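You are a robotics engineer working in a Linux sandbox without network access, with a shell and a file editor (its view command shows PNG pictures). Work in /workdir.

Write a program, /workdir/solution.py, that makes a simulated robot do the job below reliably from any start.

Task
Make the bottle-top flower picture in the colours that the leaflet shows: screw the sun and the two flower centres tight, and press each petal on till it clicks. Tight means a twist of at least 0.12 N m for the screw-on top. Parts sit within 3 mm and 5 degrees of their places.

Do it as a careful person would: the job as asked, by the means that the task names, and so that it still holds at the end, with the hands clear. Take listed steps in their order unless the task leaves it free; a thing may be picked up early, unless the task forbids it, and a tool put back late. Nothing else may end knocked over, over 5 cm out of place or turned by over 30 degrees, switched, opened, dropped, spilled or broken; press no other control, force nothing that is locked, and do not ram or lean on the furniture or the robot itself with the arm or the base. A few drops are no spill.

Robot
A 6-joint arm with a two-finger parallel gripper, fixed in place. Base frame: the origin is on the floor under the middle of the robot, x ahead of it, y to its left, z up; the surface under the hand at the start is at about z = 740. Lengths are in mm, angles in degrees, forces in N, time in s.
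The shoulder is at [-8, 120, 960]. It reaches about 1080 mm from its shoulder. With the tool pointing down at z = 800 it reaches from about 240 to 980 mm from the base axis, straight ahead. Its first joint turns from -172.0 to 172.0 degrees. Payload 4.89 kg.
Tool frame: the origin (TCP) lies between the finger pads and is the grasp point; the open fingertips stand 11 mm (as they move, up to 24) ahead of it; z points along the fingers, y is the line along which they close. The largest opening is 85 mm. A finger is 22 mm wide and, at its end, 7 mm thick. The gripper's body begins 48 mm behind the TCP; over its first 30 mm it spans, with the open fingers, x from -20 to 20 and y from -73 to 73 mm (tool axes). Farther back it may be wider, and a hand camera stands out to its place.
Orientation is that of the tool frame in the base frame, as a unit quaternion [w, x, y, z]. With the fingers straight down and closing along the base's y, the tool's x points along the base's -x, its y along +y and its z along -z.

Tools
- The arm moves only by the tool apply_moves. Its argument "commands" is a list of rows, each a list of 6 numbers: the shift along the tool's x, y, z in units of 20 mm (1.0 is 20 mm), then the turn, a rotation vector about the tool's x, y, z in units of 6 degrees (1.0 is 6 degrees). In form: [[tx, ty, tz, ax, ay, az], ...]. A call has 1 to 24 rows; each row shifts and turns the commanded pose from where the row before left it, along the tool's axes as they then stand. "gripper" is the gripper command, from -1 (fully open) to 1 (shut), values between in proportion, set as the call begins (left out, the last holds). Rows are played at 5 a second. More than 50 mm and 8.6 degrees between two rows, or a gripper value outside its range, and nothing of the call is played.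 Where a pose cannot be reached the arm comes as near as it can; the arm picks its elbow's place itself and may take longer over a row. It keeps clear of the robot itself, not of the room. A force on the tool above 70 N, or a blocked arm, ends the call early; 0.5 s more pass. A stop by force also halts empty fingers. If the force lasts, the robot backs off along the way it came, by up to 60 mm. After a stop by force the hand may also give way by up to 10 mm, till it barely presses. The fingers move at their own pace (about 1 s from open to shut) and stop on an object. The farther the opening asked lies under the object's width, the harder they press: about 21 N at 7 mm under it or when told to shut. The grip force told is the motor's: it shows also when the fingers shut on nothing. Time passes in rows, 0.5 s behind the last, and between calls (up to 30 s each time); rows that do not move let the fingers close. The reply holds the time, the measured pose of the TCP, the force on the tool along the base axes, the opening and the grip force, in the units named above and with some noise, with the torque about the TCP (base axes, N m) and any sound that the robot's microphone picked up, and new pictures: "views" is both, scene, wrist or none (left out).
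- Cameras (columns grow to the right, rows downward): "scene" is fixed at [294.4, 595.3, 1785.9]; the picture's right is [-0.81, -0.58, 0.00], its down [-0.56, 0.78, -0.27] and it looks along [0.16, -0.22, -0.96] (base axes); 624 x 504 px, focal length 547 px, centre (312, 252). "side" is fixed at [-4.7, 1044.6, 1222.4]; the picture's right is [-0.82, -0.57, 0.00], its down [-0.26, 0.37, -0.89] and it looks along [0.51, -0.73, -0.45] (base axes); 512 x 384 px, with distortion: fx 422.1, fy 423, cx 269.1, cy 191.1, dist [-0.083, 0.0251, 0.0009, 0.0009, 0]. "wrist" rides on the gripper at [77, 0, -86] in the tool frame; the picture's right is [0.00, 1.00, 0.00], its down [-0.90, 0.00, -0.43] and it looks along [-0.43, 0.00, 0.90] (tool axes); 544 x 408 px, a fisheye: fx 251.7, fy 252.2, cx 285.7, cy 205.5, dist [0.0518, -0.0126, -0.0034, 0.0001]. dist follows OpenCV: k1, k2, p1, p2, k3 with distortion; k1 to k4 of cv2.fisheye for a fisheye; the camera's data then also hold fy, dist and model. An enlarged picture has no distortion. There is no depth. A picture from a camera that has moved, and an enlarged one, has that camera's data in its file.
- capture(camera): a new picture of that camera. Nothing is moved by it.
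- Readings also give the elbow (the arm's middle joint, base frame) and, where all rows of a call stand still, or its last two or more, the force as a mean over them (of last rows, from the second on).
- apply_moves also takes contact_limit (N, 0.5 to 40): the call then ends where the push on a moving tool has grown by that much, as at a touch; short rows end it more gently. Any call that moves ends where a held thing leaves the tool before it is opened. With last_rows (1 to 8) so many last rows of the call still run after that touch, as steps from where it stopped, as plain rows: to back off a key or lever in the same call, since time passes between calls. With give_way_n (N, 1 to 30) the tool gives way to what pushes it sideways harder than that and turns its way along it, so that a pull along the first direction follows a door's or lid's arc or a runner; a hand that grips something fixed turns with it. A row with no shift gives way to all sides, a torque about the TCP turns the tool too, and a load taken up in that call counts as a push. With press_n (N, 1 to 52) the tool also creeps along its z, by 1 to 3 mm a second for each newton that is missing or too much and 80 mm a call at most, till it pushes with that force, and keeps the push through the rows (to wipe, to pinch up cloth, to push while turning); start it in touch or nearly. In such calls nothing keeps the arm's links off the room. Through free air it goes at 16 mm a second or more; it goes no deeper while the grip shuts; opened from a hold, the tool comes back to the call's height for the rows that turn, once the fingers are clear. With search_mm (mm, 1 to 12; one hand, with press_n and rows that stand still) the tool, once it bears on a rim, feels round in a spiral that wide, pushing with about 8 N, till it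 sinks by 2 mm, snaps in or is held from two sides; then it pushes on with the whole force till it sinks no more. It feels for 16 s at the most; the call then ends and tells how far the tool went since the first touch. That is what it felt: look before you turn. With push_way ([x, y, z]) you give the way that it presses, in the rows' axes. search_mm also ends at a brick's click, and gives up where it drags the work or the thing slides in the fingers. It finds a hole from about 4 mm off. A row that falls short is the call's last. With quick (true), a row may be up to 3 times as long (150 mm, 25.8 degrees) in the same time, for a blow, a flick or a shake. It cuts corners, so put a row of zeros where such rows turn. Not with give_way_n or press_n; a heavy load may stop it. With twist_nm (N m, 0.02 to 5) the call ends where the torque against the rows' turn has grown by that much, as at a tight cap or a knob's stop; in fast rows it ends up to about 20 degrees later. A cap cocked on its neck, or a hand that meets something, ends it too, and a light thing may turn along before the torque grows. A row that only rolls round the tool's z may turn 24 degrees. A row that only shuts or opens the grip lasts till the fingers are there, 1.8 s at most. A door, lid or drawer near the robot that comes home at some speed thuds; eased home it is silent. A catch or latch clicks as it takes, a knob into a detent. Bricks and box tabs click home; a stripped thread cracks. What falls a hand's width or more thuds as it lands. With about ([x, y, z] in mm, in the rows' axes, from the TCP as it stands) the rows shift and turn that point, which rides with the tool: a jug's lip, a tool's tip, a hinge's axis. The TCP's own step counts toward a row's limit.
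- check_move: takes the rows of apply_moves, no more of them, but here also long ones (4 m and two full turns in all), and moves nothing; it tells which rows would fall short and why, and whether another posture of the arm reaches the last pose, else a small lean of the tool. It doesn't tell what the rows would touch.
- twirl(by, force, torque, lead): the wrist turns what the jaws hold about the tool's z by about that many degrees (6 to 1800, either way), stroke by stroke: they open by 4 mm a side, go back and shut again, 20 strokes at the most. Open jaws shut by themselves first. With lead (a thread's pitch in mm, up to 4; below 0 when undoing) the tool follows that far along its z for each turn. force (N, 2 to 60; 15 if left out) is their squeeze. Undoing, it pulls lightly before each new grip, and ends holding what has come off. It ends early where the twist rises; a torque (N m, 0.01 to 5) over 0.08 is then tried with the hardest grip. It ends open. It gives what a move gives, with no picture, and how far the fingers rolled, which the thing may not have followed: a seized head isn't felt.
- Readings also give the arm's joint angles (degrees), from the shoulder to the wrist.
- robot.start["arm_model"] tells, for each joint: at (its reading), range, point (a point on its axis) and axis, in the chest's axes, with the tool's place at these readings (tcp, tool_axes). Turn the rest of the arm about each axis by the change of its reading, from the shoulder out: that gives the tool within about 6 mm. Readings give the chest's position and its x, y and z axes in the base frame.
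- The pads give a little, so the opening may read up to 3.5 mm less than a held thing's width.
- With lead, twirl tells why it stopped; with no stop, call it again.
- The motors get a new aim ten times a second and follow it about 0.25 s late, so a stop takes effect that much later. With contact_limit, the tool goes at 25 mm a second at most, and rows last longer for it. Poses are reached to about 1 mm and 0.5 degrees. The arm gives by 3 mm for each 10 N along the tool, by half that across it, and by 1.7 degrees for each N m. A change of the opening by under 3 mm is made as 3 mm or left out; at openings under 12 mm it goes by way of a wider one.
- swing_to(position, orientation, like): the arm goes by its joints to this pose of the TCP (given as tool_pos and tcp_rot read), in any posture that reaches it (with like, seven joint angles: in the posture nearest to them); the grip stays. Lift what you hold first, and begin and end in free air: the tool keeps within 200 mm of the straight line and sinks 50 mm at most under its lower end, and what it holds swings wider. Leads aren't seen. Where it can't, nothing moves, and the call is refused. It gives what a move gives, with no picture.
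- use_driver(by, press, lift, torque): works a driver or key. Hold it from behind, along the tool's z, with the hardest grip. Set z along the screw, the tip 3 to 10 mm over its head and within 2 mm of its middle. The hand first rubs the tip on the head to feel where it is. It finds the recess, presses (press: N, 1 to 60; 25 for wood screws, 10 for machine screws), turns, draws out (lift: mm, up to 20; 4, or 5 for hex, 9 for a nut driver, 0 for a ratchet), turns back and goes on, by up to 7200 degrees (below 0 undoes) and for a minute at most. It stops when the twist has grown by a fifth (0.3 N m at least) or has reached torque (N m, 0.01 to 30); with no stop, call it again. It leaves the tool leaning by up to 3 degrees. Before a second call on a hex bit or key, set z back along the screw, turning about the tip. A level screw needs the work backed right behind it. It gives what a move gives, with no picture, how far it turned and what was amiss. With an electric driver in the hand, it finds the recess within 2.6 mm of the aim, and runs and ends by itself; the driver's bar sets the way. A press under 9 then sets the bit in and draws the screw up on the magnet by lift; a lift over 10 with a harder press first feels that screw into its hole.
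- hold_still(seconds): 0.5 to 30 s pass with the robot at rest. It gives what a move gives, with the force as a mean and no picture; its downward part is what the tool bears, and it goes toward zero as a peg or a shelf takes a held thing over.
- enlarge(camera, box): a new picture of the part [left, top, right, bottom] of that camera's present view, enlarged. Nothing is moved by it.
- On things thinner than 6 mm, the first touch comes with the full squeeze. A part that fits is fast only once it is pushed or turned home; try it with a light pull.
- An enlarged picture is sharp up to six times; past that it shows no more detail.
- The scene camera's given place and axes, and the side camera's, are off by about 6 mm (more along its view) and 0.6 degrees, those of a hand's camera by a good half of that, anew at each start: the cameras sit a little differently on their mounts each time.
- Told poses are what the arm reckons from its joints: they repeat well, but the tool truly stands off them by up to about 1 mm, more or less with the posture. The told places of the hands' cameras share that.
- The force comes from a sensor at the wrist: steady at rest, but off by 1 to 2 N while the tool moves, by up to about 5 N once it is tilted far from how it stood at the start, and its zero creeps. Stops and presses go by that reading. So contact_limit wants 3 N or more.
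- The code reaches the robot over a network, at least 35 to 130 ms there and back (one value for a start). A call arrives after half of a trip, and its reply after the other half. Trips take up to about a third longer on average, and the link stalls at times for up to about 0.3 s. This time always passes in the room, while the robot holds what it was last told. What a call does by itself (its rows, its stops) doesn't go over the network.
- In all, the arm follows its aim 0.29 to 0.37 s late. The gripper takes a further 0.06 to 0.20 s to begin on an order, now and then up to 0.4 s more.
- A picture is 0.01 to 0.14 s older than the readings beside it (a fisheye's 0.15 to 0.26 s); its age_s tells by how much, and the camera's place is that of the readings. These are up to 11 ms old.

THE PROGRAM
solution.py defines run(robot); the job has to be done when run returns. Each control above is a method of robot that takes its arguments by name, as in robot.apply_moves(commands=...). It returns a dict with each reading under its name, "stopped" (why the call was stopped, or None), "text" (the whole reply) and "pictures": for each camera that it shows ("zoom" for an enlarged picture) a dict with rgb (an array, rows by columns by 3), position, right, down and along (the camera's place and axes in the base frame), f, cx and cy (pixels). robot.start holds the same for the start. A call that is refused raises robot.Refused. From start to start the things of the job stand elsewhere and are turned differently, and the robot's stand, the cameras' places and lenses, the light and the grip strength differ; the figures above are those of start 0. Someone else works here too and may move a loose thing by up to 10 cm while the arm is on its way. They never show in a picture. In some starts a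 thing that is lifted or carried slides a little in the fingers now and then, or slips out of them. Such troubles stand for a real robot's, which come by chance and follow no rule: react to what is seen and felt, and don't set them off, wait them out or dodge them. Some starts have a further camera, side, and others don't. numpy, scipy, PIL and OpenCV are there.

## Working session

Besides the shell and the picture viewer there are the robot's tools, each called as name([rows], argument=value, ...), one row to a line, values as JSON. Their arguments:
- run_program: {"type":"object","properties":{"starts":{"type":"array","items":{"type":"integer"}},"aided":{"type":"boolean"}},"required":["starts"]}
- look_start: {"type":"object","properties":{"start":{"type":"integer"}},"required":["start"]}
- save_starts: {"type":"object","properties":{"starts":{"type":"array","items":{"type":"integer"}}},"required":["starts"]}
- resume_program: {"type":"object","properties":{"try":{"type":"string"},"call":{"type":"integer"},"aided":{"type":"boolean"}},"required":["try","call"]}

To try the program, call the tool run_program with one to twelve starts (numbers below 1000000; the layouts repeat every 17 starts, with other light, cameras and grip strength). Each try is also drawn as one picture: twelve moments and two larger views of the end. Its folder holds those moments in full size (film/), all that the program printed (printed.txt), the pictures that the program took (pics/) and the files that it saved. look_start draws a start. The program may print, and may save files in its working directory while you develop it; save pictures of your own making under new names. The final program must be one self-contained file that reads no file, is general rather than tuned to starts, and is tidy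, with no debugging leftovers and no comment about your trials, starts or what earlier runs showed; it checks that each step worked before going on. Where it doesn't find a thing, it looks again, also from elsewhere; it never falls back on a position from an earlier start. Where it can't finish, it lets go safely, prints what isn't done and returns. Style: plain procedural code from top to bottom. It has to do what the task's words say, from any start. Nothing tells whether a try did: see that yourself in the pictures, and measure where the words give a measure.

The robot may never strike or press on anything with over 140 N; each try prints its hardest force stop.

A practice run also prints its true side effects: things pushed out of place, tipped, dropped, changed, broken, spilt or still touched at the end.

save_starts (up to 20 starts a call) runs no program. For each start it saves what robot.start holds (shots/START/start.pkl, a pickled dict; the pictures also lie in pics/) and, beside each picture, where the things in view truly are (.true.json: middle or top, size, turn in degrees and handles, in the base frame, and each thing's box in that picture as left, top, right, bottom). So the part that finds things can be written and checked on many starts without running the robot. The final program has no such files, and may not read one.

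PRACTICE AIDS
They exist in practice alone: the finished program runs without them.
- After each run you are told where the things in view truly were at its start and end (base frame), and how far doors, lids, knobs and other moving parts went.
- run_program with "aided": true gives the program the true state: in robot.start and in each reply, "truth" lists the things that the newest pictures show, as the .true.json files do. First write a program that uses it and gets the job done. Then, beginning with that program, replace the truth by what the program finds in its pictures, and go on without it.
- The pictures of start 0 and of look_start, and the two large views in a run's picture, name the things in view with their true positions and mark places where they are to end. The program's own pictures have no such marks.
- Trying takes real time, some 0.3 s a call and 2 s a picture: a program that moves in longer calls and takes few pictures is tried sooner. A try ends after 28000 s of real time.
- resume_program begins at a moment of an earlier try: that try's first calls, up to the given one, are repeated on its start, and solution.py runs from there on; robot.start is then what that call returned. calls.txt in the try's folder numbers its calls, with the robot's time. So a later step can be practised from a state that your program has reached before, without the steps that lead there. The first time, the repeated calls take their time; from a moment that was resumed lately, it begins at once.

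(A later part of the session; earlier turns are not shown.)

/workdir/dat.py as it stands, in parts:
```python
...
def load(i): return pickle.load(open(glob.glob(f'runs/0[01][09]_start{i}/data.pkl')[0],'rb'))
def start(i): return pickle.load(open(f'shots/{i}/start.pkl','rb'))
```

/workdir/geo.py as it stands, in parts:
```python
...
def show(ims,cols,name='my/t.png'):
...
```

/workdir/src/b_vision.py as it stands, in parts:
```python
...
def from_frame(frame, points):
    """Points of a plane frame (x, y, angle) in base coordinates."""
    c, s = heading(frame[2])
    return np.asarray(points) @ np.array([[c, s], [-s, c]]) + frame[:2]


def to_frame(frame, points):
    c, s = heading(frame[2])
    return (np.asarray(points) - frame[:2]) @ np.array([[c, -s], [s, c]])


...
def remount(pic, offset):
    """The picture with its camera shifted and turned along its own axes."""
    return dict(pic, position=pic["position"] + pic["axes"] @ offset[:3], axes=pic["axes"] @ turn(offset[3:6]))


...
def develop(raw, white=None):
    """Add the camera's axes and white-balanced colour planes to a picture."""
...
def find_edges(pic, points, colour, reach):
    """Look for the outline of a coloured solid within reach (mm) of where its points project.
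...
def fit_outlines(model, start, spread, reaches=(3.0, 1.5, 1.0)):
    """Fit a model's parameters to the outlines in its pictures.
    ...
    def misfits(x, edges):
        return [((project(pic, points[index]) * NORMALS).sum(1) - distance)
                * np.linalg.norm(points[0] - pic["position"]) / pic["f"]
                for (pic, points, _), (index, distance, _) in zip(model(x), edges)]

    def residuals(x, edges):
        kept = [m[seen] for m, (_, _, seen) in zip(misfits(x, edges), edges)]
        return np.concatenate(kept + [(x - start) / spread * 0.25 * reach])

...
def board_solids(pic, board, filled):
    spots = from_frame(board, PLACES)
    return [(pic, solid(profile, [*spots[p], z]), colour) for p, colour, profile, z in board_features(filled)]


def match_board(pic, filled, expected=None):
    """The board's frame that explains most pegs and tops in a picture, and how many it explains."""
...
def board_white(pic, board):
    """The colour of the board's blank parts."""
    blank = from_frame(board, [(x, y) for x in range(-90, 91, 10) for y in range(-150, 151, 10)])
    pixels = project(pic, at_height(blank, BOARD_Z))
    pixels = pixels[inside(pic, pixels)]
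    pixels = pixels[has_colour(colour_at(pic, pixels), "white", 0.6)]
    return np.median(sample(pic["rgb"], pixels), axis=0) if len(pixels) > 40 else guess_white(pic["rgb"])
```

```bash
cd /workdir && ls && ls runs | tail -50 && cat src/a_head.py && cat src/b_vision.py
```

```text
ba0.py
dat.py
geo.py
lib0.py
lib1.py
my
pics
runs
shots
solution.py
src
start0
t1.py
t2.py
vis.py
002_start0
003_start0
004_start0
005_start0
006_start0
007_start0
008_start0
009_start0
009_start1
009_start2
009_start3
009_start4
009_start5
009_start6
009_start7
009_start8
010_start10
010_start11
010_start12
010_start13
010_start14
010_start15
010_start16
010_start9
"""Make the bottle-top flower picture that the leaflet shows.

The program finds the board, calibrates the hand camera on its pegs and reads the colours off
the leaflet. It then screws on the sun and the flower centres and presses on the petals, in the
leaflet's order. Lengths are in mm, angles in degrees, forces in N.
"""
import itertools

import cv2
import numpy as np
from scipy.optimize import least_squares
from scipy.spatial.transform import Rotation

# The kit. The board's frame has its origin in the middle, x towards the sky and y to the left.
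TABLE_Z = 740.0
BOARD_Z = TABLE_Z + 20.0
BOARD_HALF = np.array([110.0, 170.0])
SUN = np.array([69.0, -127.0])
FLOWERS = np.array([[20.0, 96.3], [-12.0, -38.7]])
PETAL_ANGLES = np.arange(5) * 72.0
PETAL_RING = 42.0 * np.c_[np.cos(np.radians(PETAL_ANGLES)), np.sin(np.radians(PETAL_ANGLES))]
PLACES = np.vstack([SUN, FLOWERS[::-1], FLOWERS[0] + PETAL_RING, FLOWERS[1] + PETAL_RING])
NECKS = 3  # the first places are threaded necks, the others are pegs
PEG_PROFILE = [(12.3, 0.0), (12.3, 7.3), (10.6, 9.0)]  # (radius, height)
TOP_RADIUS = [19.0] + [15.0] * 12
TOP_HEIGHT = [15.0] * NECKS + [12.0] * 10
SEAT_Z = [BOARD_Z + 2.0] * NECKS + [BOARD_Z] * 10  # lower rim of a top that is home
LEAFLET_HALF_WIDTH, LEAFLET_HEIGHT, LEAFLET_DEPTH, LEAFLET_LEAN = 210.0, 265.0, 193.0, 30.0

# Colours after white balance: hue from, hue to, saturation from, saturation to.
COLOURS = {
    "red": (346, 370, 0.42, 1.0), "orange": (11, 31, 0.63, 1.0), "yellow": (39, 58, 0.5, 1.0),
    "blue": (208, 238, 0.38, 1.0), "purple": (243, 280, 0.36, 1.0), "pink": (312, 345, 0.3, 0.85),
    "white": (0, 360, 0.0, 0.13), "wood": (23, 40, 0.26, 0.63), "table": (125, 168, 0.17, 0.48),
}
TOP_COLOURS = ["orange", "white", "yellow", "pink", "purple", "blue", "red"]


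# ---------------------------------------------------------------- geometry and cameras

def turn(vector):
    return Rotation.from_rotvec(vector, degrees=True).as_matrix()


def heading(angle):
    return np.array([np.cos(np.radians(angle)), np.sin(np.radians(angle))])


def bearing(vector):
    return np.degrees(np.arctan2(vector[1], vector[0]))


def wrap(angle):
    return (angle + 180.0) % 360.0 - 180.0


def from_frame(frame, points):
    """Points of a plane frame (x, y, angle) in base coordinates."""
    c, s = heading(frame[2])
    return np.asarray(points) @ np.array([[c, s], [-s, c]]) + frame[:2]


def to_frame(frame, points):
    c, s = heading(frame[2])
    return (np.asarray(points) - frame[:2]) @ np.array([[c, -s], [s, c]])


def at_height(points, z):
    points = np.asarray(points, float)
    return np.concatenate([points, np.broadcast_to(z, points.shape[:-1])[..., None]], -1)


def project(pic, points):
    q = (np.asarray(points, float) - pic["position"]) @ pic["axes"]
    x, y, z, d = q[..., 0], q[..., 1], q[..., 2], pic.get("dist")
    if pic.get("model") == "fisheye":
        r = np.hypot(x, y) + 1e-9
        t = np.arctan2(r, z)
        scale = t * np.polyval([d[3], d[2], d[1], d[0], 1.0], t * t) / r
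        a, b = x * scale, y * scale
    else:
        a, b = x / np.maximum(z, 1e-3), y / np.maximum(z, 1e-3)
        if d is not None:
            r2 = np.minimum(a * a + b * b, 2.0)
            k = np.polyval([d[4], d[1], d[0], 1.0], r2)
            a, b = (a * k + 2 * d[2] * a * b + d[3] * (r2 + 2 * a * a),
                    b * k + 2 * d[3] * a * b + d[2] * (r2 + 2 * b * b))
    return np.stack([pic["f"] * a + pic["cx"], pic.get("fy", pic["f"]) * b + pic["cy"]], -1) - 0.5


def on_plane(pic, pixels, z):
    """Where the rays through some pixels meet the level plane at height z."""
    lens = np.array([[pic["f"], 0, pic["cx"]], [0, pic.get("fy", pic["f"]), pic["cy"]], [0, 0, 1.0]])
    undo = cv2.fisheye.undistortPoints if pic.get("model") == "fisheye" else cv2.undistortPoints
    flat = undo(np.asarray(pixels, float).reshape(-1, 1, 2) + 0.5, lens, pic.get("dist"))[:, 0]
    rays = at_height(flat, 1.0) @ pic["axes"].T
    return (pic["position"] + rays * (z - pic["position"][2]) / np.minimum(rays[:, 2:], -1e-3))[:, :2]


def remount(pic, offset):
    """The picture with its camera shifted and turned along its own axes."""
    return dict(pic, position=pic["position"] + pic["axes"] @ offset[:3], axes=pic["axes"] @ turn(offset[3:6]))


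def sample(image, pixels):
    grid = np.clip(pixels, -10, 5000).astype(np.float32).reshape(-1, pixels.shape[-2], 2)
    values = cv2.remap(image, grid[..., 0], grid[..., 1], cv2.INTER_LINEAR)
    return values.reshape(pixels.shape[:-1] + image.shape[2:])


def inside(pic, pixels, margin=2.0):
    height, width = pic["rgb"].shape[:2]
    return ((pixels >= margin) & (pixels <= np.array([width, height]) - 1 - margin)).all(-1)


# ---------------------------------------------------------------- colours and round things

def guess_white(rgb):
    """The colour of the bright, nearly grey parts of a picture."""
    pixels = cv2.blur(rgb, (3, 3)).reshape(-1, 3).astype(float)
    greys = pixels[(np.ptp(pixels, axis=1) < 0.25 * pixels.max(1)) & (pixels.max(1) < 250)]
    if len(greys) < 500:
        return np.full(3, 200.0)
    return np.median(greys[greys.sum(1) >= np.percentile(greys.sum(1), 70)], axis=0)


def develop(raw, white=None):
    """Add the camera's axes and white-balanced colour planes to a picture."""
    white = guess_white(raw["rgb"]) if white is None else white
    rgb = cv2.GaussianBlur((raw["rgb"] / white).astype(np.float32), (0, 0), 0.8)
    logs = np.log(rgb + 0.04)
    shade = logs.mean(2, keepdims=True)
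    u, _, v = np.linalg.svd(np.array([raw["right"], raw["down"], raw["along"]], float).T)
    return dict(raw, position=np.array(raw["position"], float), axes=u @ v,
                hsv=cv2.cvtColor(rgb, cv2.COLOR_RGB2HSV), tones=np.dstack([logs - shade, shade]))


def has_colour(hsv, colour, darkest=0.2):
    low, high, palest, deepest = COLOURS[colour]
    return (((hsv[..., 0] - low) % 360 <= high - low) & (hsv[..., 1] >= palest) & (hsv[..., 1] <= deepest)
            & (hsv[..., 2] > darkest))


def colour_at(pic, pixels):
    """Hue, saturation and value at the nearest pixels; black outside the picture."""
    height, width = pic["rgb"].shape[:2]
    index = np.clip(np.round(pixels), 0, [width - 1, height - 1]).astype(int)
    return pic["hsv"][index[..., 1], index[..., 0]] * inside(pic, pixels, 0)[..., None]


RING = np.array([heading(a) for a in np.arange(0, 360, 4.0)])
NORMALS = np.array([heading(a) for a in np.arange(0, 360, 7.5)])


def top_profile(place):
    radius, height = TOP_RADIUS[place], TOP_HEIGHT[place]
    return [(radius, 0.0), (radius, height - 1.0), (radius - 1.0, height)]


def solid(profile, foot, rotation=np.eye(3)):
    """Points on the rims of a round solid that stands on the point foot."""
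    return np.vstack([at_height(r * RING, h) for r, h in profile]) @ rotation.T + foot


def find_blobs(pic, colour, profile, z):
    """Places of patches that have the colour and about the size of a solid standing at height z."""
    mask = has_colour(pic["hsv"], colour, 0.55 if colour == "white" else 0.2).astype(np.uint8)
    mask = cv2.morphologyEx(mask, cv2.MORPH_OPEN, np.ones((3, 3), np.uint8))
    found = []
    for contour in cv2.findContours(mask, cv2.RETR_LIST, cv2.CHAIN_APPROX_NONE)[0]:
        if len(contour) < 14 or cv2.contourArea(contour, oriented=True) > 0:
            continue
        hull = cv2.convexHull(contour)
        flat = on_plane(pic, hull[:, 0], z + profile[-1][1] / 2)
        middle, reach = cv2.minEnclosingCircle(flat.astype(np.float32))
        if not 0.6 * profile[0][0] < reach < 2.2 * profile[0][0]:
            continue
        outline = project(pic, solid(profile, [*middle, z])).astype(np.float32)
        expected = cv2.contourArea(cv2.convexHull(outline))
        area = cv2.contourArea(contour) + 0.5 * len(contour)
        if 0.55 * expected < area < 1.4 * expected:
            found.append(np.array(middle))
    return found


def find_edges(pic, points, colour, reach):
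    """Look for the outline of a coloured solid within reach (mm) of where its points project.

    Returns the outermost point, the edge's distance and whether it was seen, for each of NORMALS.
    """
    pixels = project(pic, points)
    outermost = (pixels @ NORMALS.T).argmax(0)
    width = max(reach * pic["f"] / np.linalg.norm(points.mean(0) - pic["position"]), 2.0)
    steps = np.arange(-width - 2, width + 2.01, 0.5)
    lines = pixels[outermost, None] + steps[None, :, None] * NORMALS[:, None]
    across = NORMALS[:, None, ::-1] * [-1, 1]
    tones = np.mean([sample(pic["tones"], lines + k * across) for k in (-1.5, 0, 1.5)], axis=0)
    change = (tones[:, 4:] - tones[:, :-4]) * [1, 1, 1, 0.5 if colour == "white" else 0.15]
    strength = np.linalg.norm(change, axis=2)
    hsv = colour_at(pic, lines)
    own = has_colour(hsv, colour, 0.1)
    edge = own[:, :-8] | has_colour(colour_at(pic, lines[:, :-8] - 2 * NORMALS[:, None]), colour, 0.1)
    score = strength[:, 2:-2] * edge * np.exp(-0.5 * (steps[4:-4] / width) ** 2)
    best, rows = score.argmax(1), np.arange(len(NORMALS))
    before, peak, after = (strength[rows, best + k] for k in (1, 2, 3))
    shift = 0.25 * (after - before) / np.maximum(2 * peak - before - after, 1e-6)
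    seen = ((score[rows, best] > 0.03) & (peak >= before) & (peak >= after)
            & inside(pic, lines[:, 0]) & inside(pic, lines[:, -1]))
    distance = (pixels[outermost] * NORMALS).sum(1) + steps[best + 4] + np.clip(shift, -0.25, 0.25)
    return outermost, distance, seen


def fit_outlines(model, start, spread, reaches=(3.0, 1.5, 1.0)):
    """Fit a model's parameters to the outlines in its pictures.

    model(parameters) lists (picture, points, colour), and spread is how far each parameter may
    be from its start. Returns the parameters and, for each solid, the share of its outline that fits.
    """
    def misfits(x, edges):
        return [((project(pic, points[index]) * NORMALS).sum(1) - distance)
                * np.linalg.norm(points[0] - pic["position"]) / pic["f"]
                for (pic, points, _), (index, distance, _) in zip(model(x), edges)]

    def residuals(x, edges):
        kept = [m[seen] for m, (_, _, seen) in zip(misfits(x, edges), edges)]
        return np.concatenate(kept + [(x - start) / spread * 0.25 * reach])

    x = start = np.array(start, float)
    for reach in reaches:
        edges = [find_edges(pic, points, colour, reach) for pic, points, colour in model(x)]
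        x = least_squares(residuals, x, args=(edges,), loss="cauchy", f_scale=0.25 * reach, max_nfev=15).x
    return x, np.array([np.mean(seen & (np.abs(m) < 0.6)) for m, (_, _, seen) in zip(misfits(x, edges), edges)])


# ---------------------------------------------------------------- the board

def board_features(filled):
    """(place, colour, profile, height) of what stands on the board; filled maps places to colours."""
    return [(p, filled[p], top_profile(p), SEAT_Z[p]) if p in filled else (p, "wood", PEG_PROFILE, BOARD_Z)
            for p in range(len(PLACES)) if p >= NECKS or p in filled]


def board_solids(pic, board, filled):
    spots = from_frame(board, PLACES)
    return [(pic, solid(profile, [*spots[p], z]), colour) for p, colour, profile, z in board_features(filled)]


def match_board(pic, filled, expected=None):
    """The board's frame that explains most pegs and tops in a picture, and how many it explains."""
    features = board_features(filled)
    model = PLACES[[f[0] for f in features]]
    blobs = {colour: (profile, z) for _, colour, profile, z in features}
    blobs = [(colour, spot) for colour, kind in blobs.items() for spot in find_blobs(pic, colour, *kind)]
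    if len(blobs) < 3:
        return None, 0
    spots = np.array([spot for _, spot in blobs])
    alike = np.array([[f[1] == colour for colour, _ in blobs] for f in features])
    best, best_score = (None, 0), 0.0
    for (a, i), (b, j) in itertools.combinations(np.argwhere(alike), 2):
        length = np.linalg.norm(model[b] - model[a])
        if a == b or abs(np.linalg.norm(spots[j] - spots[i]) - length) > 5.0:
            continue
        frame = np.array([0, 0, wrap(bearing(spots[j] - spots[i]) - bearing(model[b] - model[a]))])
        frame[:2] = (spots[i] + spots[j]) / 2 - from_frame(frame, (model[a] + model[b]) / 2)
        gaps = np.linalg.norm(from_frame(frame, model)[:, None] - spots, axis=2)
        gaps = np.where(alike, gaps, 99.0).min(1)
        score = np.sum(np.maximum(0, 1 - (gaps / 8.0) ** 2))
        if expected is not None and board_shift(frame, expected) < 12.0:
            score += 0.9
        if score > best_score:
            best, best_score = (frame, int(np.sum(gaps < 6.0))), score
    return best


def board_shift(one, other):
    return np.linalg.norm(from_frame(one, PLACES) - from_frame(other, PLACES), axis=1).max()


def board_white(pic, board):
    """The colour of the board's blank parts."""
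    blank = from_frame(board, [(x, y) for x in range(-90, 91, 10) for y in range(-150, 151, 10)])
    pixels = project(pic, at_height(blank, BOARD_Z))
    pixels = pixels[inside(pic, pixels)]
    pixels = pixels[has_colour(colour_at(pic, pixels), "white", 0.6)]
    return np.median(sample(pic["rgb"], pixels), axis=0) if len(pixels) > 40 else guess_white(pic["rgb"])
```

```bash
cd /workdir && cat t1.py lib1.py geo.py dat.py solution.py
```

```text
from vis import *
from dat import *
import time
np.set_printoptions(precision=2,suppress=True,linewidth=200)
import pickle
out={}
for i in range(17):
    D=load(i); s=start(i); b=[t for t in D['truth'] if 'board' in t['name']][0]; true=np.array([*b['centre'][:2],b['yaw']+90])
    t=time.time(); txt=''
    for cam in ('scene','wrist'):
        f,n=match_board(develop(s['pictures'][cam]),{}); txt+=f' {cam} {n} {None if f is None else np.round(f-true)}'
    p0=develop(D['cal0']['pics']['zoom']); f,n=match_board(p0,{}); white=board_white(p0,f)
    pics=[develop(D[f'cal{k}']['pics']['zoom'],white) for k in range(3)]
    t1=time.time()
    x,q=fit_outlines(lambda x:[s for p in pics for s in board_solids(remount(p,x[3:]),x[:3],{})],[*f,0,0,0,0,0,0],np.array([20,20,5,3,3,3,.4,.4,.4]),(7,4,2,1,1))
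    print(i,txt,n,'|',x[:3]-true,x[3:],np.round(np.median(q),2),(q>0.6).sum(),round(t1-t,1),round(time.time()-t1,1))
    out[i]=(white,x)
pickle.dump(out,open('my/cal.pkl','wb'))
import numpy as np, cv2, pickle
from scipy.spatial.transform import Rotation as Rot
Z=[[0]*6]
S={}
def g_of(w): return float(np.clip(1-2*w/85,-1,1))
def rot_of(r):
    w,x,y,z=r['tcp_rot']; return Rot.from_quat([x,y,z,w]).as_matrix()
def down(yaw=0.0,pitch=0.0):
    return Rot.from_euler('z',yaw,degrees=True).as_matrix()@np.diag([-1.,1,-1])@Rot.from_euler('y',pitch,degrees=True).as_matrix()
def rows_to(p0,R0,p1,R1,step=45.,turn=8.):
    rv=Rot.from_matrix(R0.T@R1).as_rotvec(degrees=True)
    n=int(max(1,np.ceil(np.linalg.norm(p1-p0)/step),np.ceil(np.linalg.norm(rv)/turn)))
    rows=[];R=R0
    for i in range(n):
        rows.append(list(R.T@(p1-p0)/n/20)+list(rv/n/6))
        R=R@Rot.from_rotvec(rv/n,degrees=True).as_matrix()
    return [[float(v) for v in r] for r in rows]
def sync(r): S['p']=np.array(r['tool_pos']); S['R']=rot_of(r)
def goto(robot,p,R,step=45.,**kw):
    p=np.array(p,float)
    rows=rows_to(S['p'],S['R'],p,R,step)
    for i in range(0,len(rows),24):
        r=robot.apply_moves(commands=rows[i:i+24],**kw)
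    S['p'],S['R']=p,R
    if r['stopped']: 
        if 'contact_limit' in kw: S['p'][2]=r['tool_pos'][2]
        else: sync(r)
    return r
def brief(r):
    t=[l for l in r['text'].split('\n') if not l.startswith(('chest','elbow','joint angles','joints allow'))]
    return ' | '.join(t)
def save(name,obj):
    pickle.dump(obj,open(name+'.pkl','wb'))
import numpy as np, cv2, pickle
from scipy.spatial.transform import Rotation as Rot
from scipy.optimize import least_squares
def axes(pic): return np.array([pic['right'],pic['down'],pic['along']],float).T
def project(pic,P):
    q=(np.asarray(P,float)-pic['position'])@axes(pic)
    x,y,z=q[...,0],q[...,1],q[...,2]
    d=pic.get('dist')
    if pic.get('model')=='fisheye':
        r=np.hypot(x,y)+1e-9; t=np.arctan2(r,z)
        s=t*(1+d[0]*t**2+d[1]*t**4+d[2]*t**6+d[3]*t**8)/r
        a,b=x*s,y*s
    else:
        z=np.maximum(z,1e-6); a,b=x/z,y/z
        if d is not None:
            r2=a*a+b*b; k=1+d[0]*r2+d[1]*r2**2+d[4]*r2**3
            a,b=a*k+2*d[2]*a*b+d[3]*(r2+2*a*a),b*k+d[2]*(r2+2*b*b)+2*d[3]*a*b
    return np.stack([pic['f']*a+pic['cx']-.5,pic.get('fy',pic['f'])*b+pic['cy']-.5],-1)
def camrays(pic,uv):
    uv=np.asarray(uv,float)
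    a=(uv[...,0]+.5-pic['cx'])/pic['f']; b=(uv[...,1]+.5-pic['cy'])/pic.get('fy',pic['f'])
    d=pic.get('dist')
    if pic.get('model')=='fisheye':
        r=np.hypot(a,b)+1e-9; t=r.copy()
        for _ in range(8): t=r/(1+d[0]*t**2+d[1]*t**4+d[2]*t**6+d[3]*t**8)
        return np.stack([a/r*np.sin(t),b/r*np.sin(t),np.cos(t)],-1)
    v=np.stack([a,b,np.ones_like(a)],-1)
    return v/np.linalg.norm(v,axis=-1,keepdims=True)
def rays(pic,uv): return camrays(pic,uv)@axes(pic).T
def on_plane(pic,uv,z):
    d=rays(pic,uv); return pic['position']+d*((z-pic['position'][2])/d[...,2])[...,None]
def rectify(pic,x0,x1,y0,y1,z,res):
    X,Y=np.meshgrid(np.arange(x1,x0,-res),np.arange(y1,y0,-res),indexing='ij')
    uv=project(pic,np.stack([X,Y,np.full_like(X,z,dtype=float)],-1)).astype(np.float32)
    return cv2.remap(pic['rgb'],uv[...,0],uv[...,1],cv2.INTER_LINEAR)
def show(ims,cols,name='my/t.png'):
    h=max(i.shape[0] for i in ims); w=max(i.shape[1] for i in ims)
    rows=(len(ims)+cols-1)//cols
    o=np.zeros((rows*h,cols*w,3),np.uint8)
    for k,i in enumerate(ims):
        if i.ndim==2: i=np.dstack([i]*3)
        o[k//cols*h:k//cols*h+i.shape[0],k%cols*w:k%cols*w+i.shape[1]]=i
    cv2.imwrite(name,o[...,::-1])
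import pickle,glob,numpy as np
def load(i): return pickle.load(open(glob.glob(f'runs/0[01][09]_start{i}/data.pkl')[0],'rb'))
def start(i): return pickle.load(open(f'shots/{i}/start.pkl','rb'))
import numpy as np, cv2, pickle
from scipy.spatial.transform import Rotation as Rot
Z=[[0]*6]
S={}
def g_of(w): return float(np.clip(1-2*w/85,-1,1))
def rot_of(r):
    w,x,y,z=r['tcp_rot']; return Rot.from_quat([x,y,z,w]).as_matrix()
def down(yaw=0.0,pitch=0.0):
    return Rot.from_euler('z',yaw,degrees=True).as_matrix()@np.diag([-1.,1,-1])@Rot.from_euler('y',pitch,degrees=True).as_matrix()
def rows_to(p0,R0,p1,R1,step=45.,turn=8.):
    rv=Rot.from_matrix(R0.T@R1).as_rotvec(degrees=True)
    n=int(max(1,np.ceil(np.linalg.norm(p1-p0)/step),np.ceil(np.linalg.norm(rv)/turn)))
    rows=[];R=R0
    for i in range(n):
        rows.append(list(R.T@(p1-p0)/n/20)+list(rv/n/6))
        R=R@Rot.from_rotvec(rv/n,degrees=True).as_matrix()
    return [[float(v) for v in r] for r in rows]
def sync(r): S['p']=np.array(r['tool_pos']); S['R']=rot_of(r)
def goto(robot,p,R,step=45.,**kw):
    p=np.array(p,float)
    rows=rows_to(S['p'],S['R'],p,R,step)
    for i in range(0,len(rows),24):
        r=robot.apply_moves(commands=rows[i:i+24],**kw)
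    S['p'],S['R']=p,R
    if r['stopped']: 
        if 'contact_limit' in kw: S['p'][2]=r['tool_pos'][2]
        else: sync(r)
    return r
def brief(r):
    t=[l for l in r['text'].split('\n') if not l.startswith(('chest','elbow','joint angles','joints allow'))]
    return ' | '.join(t)
def save(name,obj):
    pickle.dump(obj,open(name+'.pkl','wb'))
def run(robot):
    sync(robot.start)
    T={}
    def note(r):
        for t in r.get('truth') or []: T[(t['name'],tuple(t['centre']))]=t
    note(robot.start)
    caps=[t for t in robot.start['truth'] if 'top' in t['name']]
    m=np.mean([t['centre'] for t in caps],0)
    D={}
    def look(name,box,wide=True,scene=False):
        r=robot.apply_moves(commands=Z*2,views='both' if scene else 'wrist' if wide else 'none'); note(r)
        z=robot.enlarge(camera='wrist',box=box) if box else {'pictures':{}}
        D[name]=dict(r=r,pics={**(r.get('pictures') or {}),**z['pictures']})
    r=goto(robot,[*m[:2],1050],down(0)); look('first',None,scene=True)
    b=[t for t in T.values() if t['name']=='picture board'][0]
    c=np.array(b['centre'][:2]); a=b['yaw']+90
    def B(x,y): return c+Rot.from_euler('z',a,degrees=True).as_matrix()[:2,:2]@[x,y]
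    for k,yaw in enumerate((0,80,-80)):
        goto(robot,[*B(10,0),900],down(a+yaw)); look('cal%d'%k,[140,50,430,320])
    goto(robot,[*B(90,-60),850],down(a,-30)); look('leaf',[150,80,420,290])
    goto(robot,[*B(0,0),900],down(a)); 
    D['truth']=list(T.values()); D['caps']=caps
    for k,place in ((1,(-12,-39)),(2,(69,-127))):
        p=np.array(caps[k]['centre'][:2])
        if np.linalg.norm(p-[60,0])>850 or (Rot.from_euler('z',-a,degrees=True).as_matrix()[:2,:2]@(p-c))[0]>100: continue
        goto(robot,[*p,860],down(a),gripper=g_of(54)); look('over%d'%k,[200,90,370,260])
        goto(robot,[*p,790],down(a)); goto(robot,[*p,770],down(a),step=5,contact_limit=6)
        r=robot.apply_moves(commands=Z*2,gripper=1)
        goto(robot,[*p,830],down(a)); look('held%d'%k,[205,150,365,310],wide=False)
        goto(robot,[*B(*place),835],down(a)); look('hover%d'%k,[195,130,375,310])
        goto(robot,[*p,835],down(a)); goto(robot,[*p,771],down(a),step=10,contact_limit=6)
        r=robot.apply_moves(commands=Z*2,gripper=g_of(54)); goto(robot,[*p,860],down(a))
    save('data',D)
```

View /workdir/start0/pics/000_scene.png

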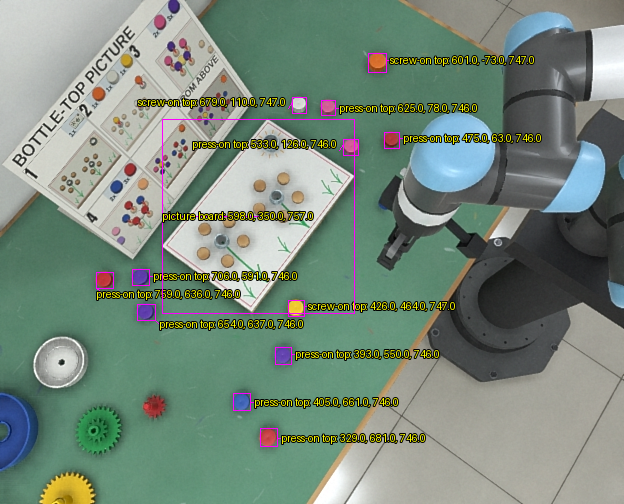

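```bash
cd /workdir && cat t2.py ba0.py; python3 -c "
from dat import *
from geo import *
D=load(0)
print(D.keys())
print(D['cal0']['r']['text'])
s=start(0); print(s.keys()); print(s['arm_model'])
ims=[D['first']['pics']['wrist']['rgb'],D['cal0']['pics']['zoom']['rgb'],D['leaf']['pics']['wrist']['rgb'],D['leaf']['pics']['zoom']['rgb'],D['over1']['pics']['zoom']['rgb'],D['hover1']['pics']['zoom']['rgb']]
show(ims,3)
"
```

```text
from geo import *
from dat import *
ims=[]
for i,sl in ((15,27),(12,27),(4,27)):
    D=load(i); L=[t for t in D['truth'] if 'leaflet' in t['name']][0]
    Rz=Rot.from_euler('z',L['yaw']+90,degrees=True).as_matrix()
    for cam in ('scene','side'):
        pic=start(i)['pictures'][cam]; im=cv2.resize(pic['rgb'],None,fx=1.3,fy=1.3)
        for x,z in ((-96.5,740),(-96.5+135,1005),(96.5,740),(96.5,1005)):
            for y in (-210,210):
                P=np.array([*L['centre'][:2],0])+Rz@[x,y,z]
                cv2.circle(im,tuple(np.round(project(pic,P)*1.3).astype(int)),3,(255,0,255) if x<50 else (0,255,255),-1)
        ims.append(im[:500,:700])
show(ims[0::2]+ims[1::2],3)
from geo import *
data=pickle.load(open('runs/003_start0/cal0.pkl','rb'))
def woodness(rgb):
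    f=cv2.GaussianBlur(rgb.astype(np.float32),(0,0),0.8)
    return (f[...,0]-f[...,2])/(f.sum(-1)+1), f
obs=[];cent=[]
for k,(r,z,z2) in enumerate(data):
    pic=z['pictures']['zoom']
    w,f=woodness(pic['rgb'])
    m=((w>0.12)&(f[...,1]>0.55*f[...,0])&(f[...,1]<0.9*f[...,0])).astype(np.uint8)
    m=cv2.morphologyEx(m,cv2.MORPH_OPEN,np.ones((5,5),np.uint8))
    cs,_=cv2.findContours(m,cv2.RETR_EXTERNAL,cv2.CHAIN_APPROX_NONE)
    for c in cs:
        c=c[:,0].astype(float)
        if len(c)<60 or c.min()<2 or c.max()>541: continue
        P=on_plane(pic,c,760); ce=P.mean(0); rad=np.linalg.norm(P-ce,axis=1)
        if not(11<rad.mean()<17) or rad.min()<9.5 or not (500<ce[0]<700 and 190<ce[1]<510): continue
        n=c-c.mean(0); c=c+0.5*n/np.linalg.norm(n,axis=1,keepdims=True)
        for j,e in enumerate(cent):
            if np.linalg.norm(e-ce[:2])<15: break
        else: cent.append(ce[:2]); j=len(cent)-1
        obs.append((k,j,pic,camrays(pic,c[::4])))
print(len(cent),len(obs))
def res(x,split=False):
    dt,dr=x[:3],Rot.from_rotvec(x[3:6],degrees=True).as_matrix()
    R,r2,z0,z1,z2=x[6:11]; C=x[11:].reshape(-1,2); out=[]
    for k,j,pic,v in obs:
        A=axes(pic); o=pic['position']+A@dt; d=v@(A@dr).T
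        zs=np.r_[np.linspace(z0,z1,8),np.linspace(z1,z2,4)[1:]]; rs=np.r_[[R]*8,np.linspace(R,r2,4)[1:]]
        P=o[:2]+d[:,None,:2]*((zs-o[2])[None]/d[:,2:3])[...,None]
        out.append((np.linalg.norm(P-C[j],axis=2)-rs).min(1))
    return out if split else np.concatenate(out)
x0=np.r_[np.zeros(6),12.5,10.5,758,765,768,np.ravel(cent)]
s=least_squares(res,x0,loss='soft_l1',f_scale=0.2)
np.set_printoptions(precision=2,suppress=True)
print(s.x[:11]); C=s.x[11:].reshape(-1,2); print(C-[598,350]); print(np.sqrt(np.mean(s.fun**2)))
for k in range(len(data)):
    e=[o for o,ob in zip(res(s.x,True),obs) if ob[0]==k]
    print(k,len(e),np.sqrt(np.mean(np.concatenate(e)**2)) if e else None)
for g in (C[:,1]>370,C[:,1]<=370):
    c=C[g].mean(0); print(c-[598,350],np.linalg.norm(C[g]-c,axis=1),np.degrees(np.arctan2(*(C[g]-c).T[::-1])))
pickle.dump(s.x,open('my/ba0.pkl','wb'))
dict_keys(['first', 'cal0', 'cal1', 'cal2', 'leaf', 'truth', 'caps', 'over1', 'held1', 'hover1', 'over2', 'held2', 'hover2'])
time_s: 5.7
tool_pos: [608.2, 349.9, 900.6]
tcp_rot: [0.001, -0.001, 1.0, 0.001]
force: [0.0, 0.0, 0.5]
mean force: [0.03, -0.04, 0.42]
torque: [0.0, 0.01, 0.0]
grip_width: 85.1
grasp_force: 0.1
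joint angles: [20.6, 27.4, 0.0, 92.4, 119.9, 89.9, 20.5]
elbow: [240.9, 74.9, 1337.0]
joints allow a turn about the tool's z of: [150.0, -190.0]
chest position: [-0.0, -0.0, 960.0]
chest axes: [[1.0, 0.0, 0.0], [0.0, 1.0, 0.0], [0.0, 0.0, 1.0]]
dict_keys(['stopped', 'text', 'time_s', 'tool_pos', 'tcp_rot', 'force', 'torque', 'grip_width', 'grasp_force', 'joint angles', 'elbow', 'chest position', 'chest axes', 'pictures', 'arm_model'])
{'at': [29.8, -11.41, 0.0, 122.42, 111.1, 89.91, 29.72], 'range': [[-170.0, 170.0], [-95.0, 112.0], [0.0, 0.0], [2.0, 164.0], [-66.0, 273.0], [-170.0, 170.0], [-175.0, 175.0]], 'point': [[60.0, 0.0, 0.0], [-8.6, 119.7, 0.0], [-8.6, 119.7, 0.0], [-16.4, -35.7, 416.6], [301.1, 146.2, 276.1], [238.0, 256.4, 276.1], [324.8, 306.3, 176.2]], 'axis': [[0.0, 0.0, 1.0], [-0.497, 0.8677, 0.0], [0.0, 0.0, 0.0], [-0.497, 0.8677, 0.0], [0.497, -0.8677, 0.0], [-0.8677, -0.497, -0.0016], [0.0006, 0.0022, -1.0]], 'slides': [False, False, False, False, False, False, False], 'tcp': [324.9, 306.6, 34.2], 'tool_axes': [[-1.0, -0.0014, -0.0006], [-0.0014, 1.0, 0.0022], [0.0006, 0.0022, -1.0]]}
```

View /workdir/my/t.png

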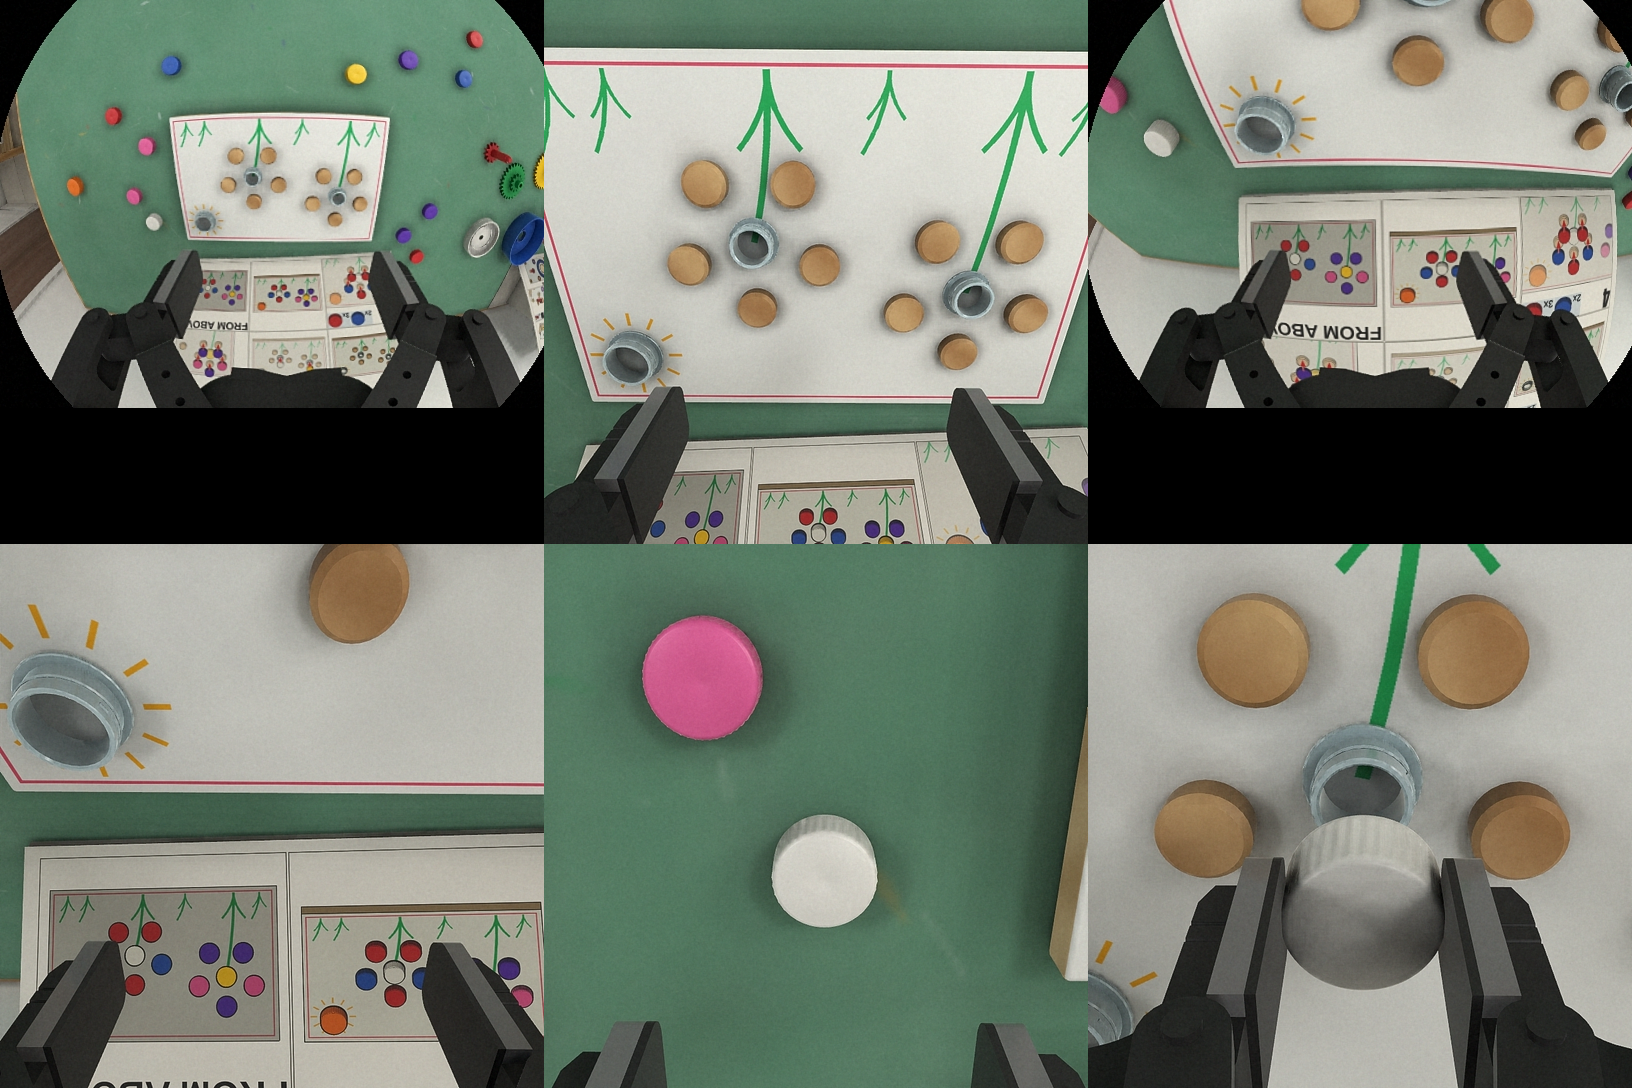

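```bash
cd /workdir && python3 - <<'E'
import re
s=open('src/b_vision.py').read()
old=s[s.index("    def residuals(x, edges):"):s.index("    return x, np.array([np.mean(seen")]
new='''    def residuals(x, edges, scale):
        kept = np.concatenate([m[seen] for m, (_, _, seen) in zip(misfits(x, edges), edges)]) / scale
        return np.r_[np.sign(kept) * np.sqrt(np.log1p(kept ** 2)), 3.0 * (x - start) / spread]

    x = start = np.array(start, float)
    for reach in reaches:
        edges = [find_edges(pic, points, colour, reach) for pic, points, colour in model(x)]
        x = least_squares(residuals, x, args=(edges, 0.3 * reach), max_nfev=12).x
'''
open('src/b_vision.py','w').write(s.replace(old,new))
E
cat src/a_head.py src/b_vision.py > vis.py
cat > t1.py <<'E'
from vis import *
from dat import *
import time
np.set_printoptions(precision=2,suppress=True,linewidth=200)
import pickle
out={}
for i in range(17):
    D=load(i); s=start(i); b=[t for t in D['truth'] if 'board' in t['name']][0]; true=np.array([*b['centre'][:2],b['yaw']+90])
    p0=develop(D['cal0']['pics']['zoom']); f,n=match_board(p0,{}); white=board_white(p0,f)
    pics=[develop(D[k]['pics']['zoom'],white) for k in ('cal0','cal1','cal2','hover1','leaf') if k in D]
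    t1=time.time()
    x,q=fit_outlines(lambda x:[s for p in pics for s in board_solids(remount(p,x[3:]),x[:3],{})],[*f,0,0,0,0,0,0],np.array([20,20,5,3,3,3,.4,.4,.4]),(7,4,2,1,1))
    print(i,len(pics),n,'|',x[:3]-true,x[3:],np.round(np.median(q[:30]),2),(q>0.6).sum(),round(time.time()-t1,1))
    out[i]=(white,x)
pickle.dump(out,open('my/cal.pkl','wb'))
E
python3 t1.py
python3 - <<'E'
from vis import *
from dat import *
np.set_printoptions(precision=0,suppress=True,linewidth=200)
for i in range(17):
    D=load(i); L=[t for t in D['truth'] if 'leaflet' in t['name']][0]
    f=np.array([*L['centre'][:2],L['yaw']+90]); f[:2]=from_frame(f,[-96.5,0])
    c=np.array([t['centre'][:2] for t in D['caps']]); q=to_frame(f,c); r=np.linalg.norm(c-[60,0],axis=1)
    k=(q[:,0]>-40)|(r>915)
    print(i,f,L['size'],[ (*np.round(a).astype(int).tolist(),int(b)) for a,b in zip(q[k],r[k])], int(r.min()))
E
```

```text
0 5 10 | [ 0.15 -0.05  0.04] [-0.49 -2.44  1.41  0.24  0.06 -0.27] 0.77 29 1.0
1 5 10 | [-1.01 -0.56 -0.06] [-1.42  1.27 -1.41 -0.19 -0.02 -0.19] 0.69 25 1.2
2 5 10 | [ 0.55 -1.58  0.02] [-1.31 -2.76  0.49  0.65 -0.04  0.18] 0.46 9 1.3
3 4 10 | [-0.84 -0.32 -0.13] [-1.28 -1.3   3.48  0.06 -0.4   0.12] 0.71 27 1.0
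4 4 10 | [-0.54 -0.5   0.13] [ 0.71  0.16  5.05 -0.15 -0.27  0.23] 0.71 28 1.0
5 5 10 | [ 0.17 -0.79  0.02] [ 3.12 -3.85 -2.16 -0.25 -0.1   0.18] 0.56 16 1.4
6 4 10 | [ 0.51 -0.76 -0.05] [-3.13 -2.37  5.5  -0.08 -0.14  0.05] 0.73 26 0.9
7 5 10 | [ 0.87 -1.4  -0.15] [ 3.71  0.14 -2.28 -0.04  0.33 -0.07] 0.83 32 1.2
8 5 10 | [ 1.13  0.2  -0.14] [-1.81 -0.09  2.37  0.2  -0.5   0.  ] 0.73 28 1.2
9 5 10 | [ 0.48 -2.1  -0.14] [-2.56  1.83  3.72 -0.09 -0.18  0.12] 0.74 29 1.3
10 5 10 | [ 0.05 -1.34 -0.02] [ 1.91 -0.35 -5.57 -0.04  0.02  0.4 ] 0.73 34 1.2
11 5 10 | [ 0.35 -1.57 -0.01] [ 0.07  2.16  0.28 -0.03  0.02  0.2 ] 0.82 31 1.1
12 4 10 | [-0.31 -0.34 -0.2 ] [ 2.23  1.94 -1.98 -0.01 -0.02  0.53] 0.62 19 1.1
13 5 10 | [-2.18  0.41 -0.16] [ -1.5   -2.53 -10.67  -0.09   0.    -0.08] 0.65 21 1.3
14 5 10 | [ 0.44 -2.42 -0.04] [-2.21 -4.12 -3.11  0.14  0.54 -0.09] 0.5 16 1.5
15 5 10 | [-1.34 -0.47 -0.07] [ 1.04  1.52 -3.83  0.01  0.26  0.14] 0.48 12 1.3
16 5 10 | [-0.57 -1.83  0.06] [ 1.63 -2.65  2.12  0.02 -0.21 -0.18] 0.51 14 1.1
0 [753. 363.   3.] [420.0, 193.0, 265.0] [(-35, 230, 875), (21, 272, 945)] 392
1 [875. 312.  -2.] [420.0, 193.0, 265.0] [(-17, -261, 789), (45, -354, 848)] 419
2 [883. 347.  -1.] [420.0, 193.0, 265.0] [(-108, 318, 981), (-79, 251, 958), (23, -306, 840)] 452
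3 [756. 346.  -1.] [420.0, 193.0, 265.0] [(-9, -253, 688), (114, -302, 805), (-100, 367, 933)] 390
4 [813. 345.   4.] [420.0, 193.0, 265.0] [(42, -297, 816), (93, 258, 1027)] 525
5 [820. 300.   0.] [420.0, 193.0, 265.0] [(74, -277, 834)] 424
6 [754. 250.  -1.] [420.0, 193.0, 265.0] [(-33, -262, 656), (35, 264, 894), (-8, -314, 683)] 387
7 [754. 259.  -8.] [420.0, 193.0, 265.0] [(-34, 246, 860), (47, -334, 698), (-20, 398, 981)] 304
8 [781. 351.  -1.] [420.0, 193.0, 265.0] [(22, 358, 1030)] 406
9 [732. 212.   2.] [420.0, 193.0, 265.0] [(71, 248, 867), (-15, -278, 669), (68, -265, 750)] 362
10 [777. 320.  -2.] [420.0, 193.0, 265.0] [(-23, -259, 687), (-36, 0, 753)] 396
11 [ 877. -210.   -3.] [420.0, 193.0, 265.0] [(-7, 281, 827), (-40, -267, 898), (41, 341, 884)] 455
12 [751. 352.  -1.] [420.0, 193.0, 265.0] [(-18, -247, 676), (3, 273, 936), (57, -283, 746), (-31, 342, 961), (-154, 386, 917)] 364
13 [ 628. -577.  -48.] [420.0, 193.0, 265.0] [(-16, 327, 872)] 475
14 [834. 376.   0.] [420.0, 193.0, 265.0] [(-48, 206, 931), (-102, 281, 940)] 337
15 [736. 353.  -1.] [420.0, 193.0, 265.0] [(102, 286, 1008), (-26, -310, 645)] 396
16 [914. -10.  -3.] [420.0, 193.0, 265.0] [(93, -274, 975), (-22, 275, 886), (90, -381, 1004)] 380
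```

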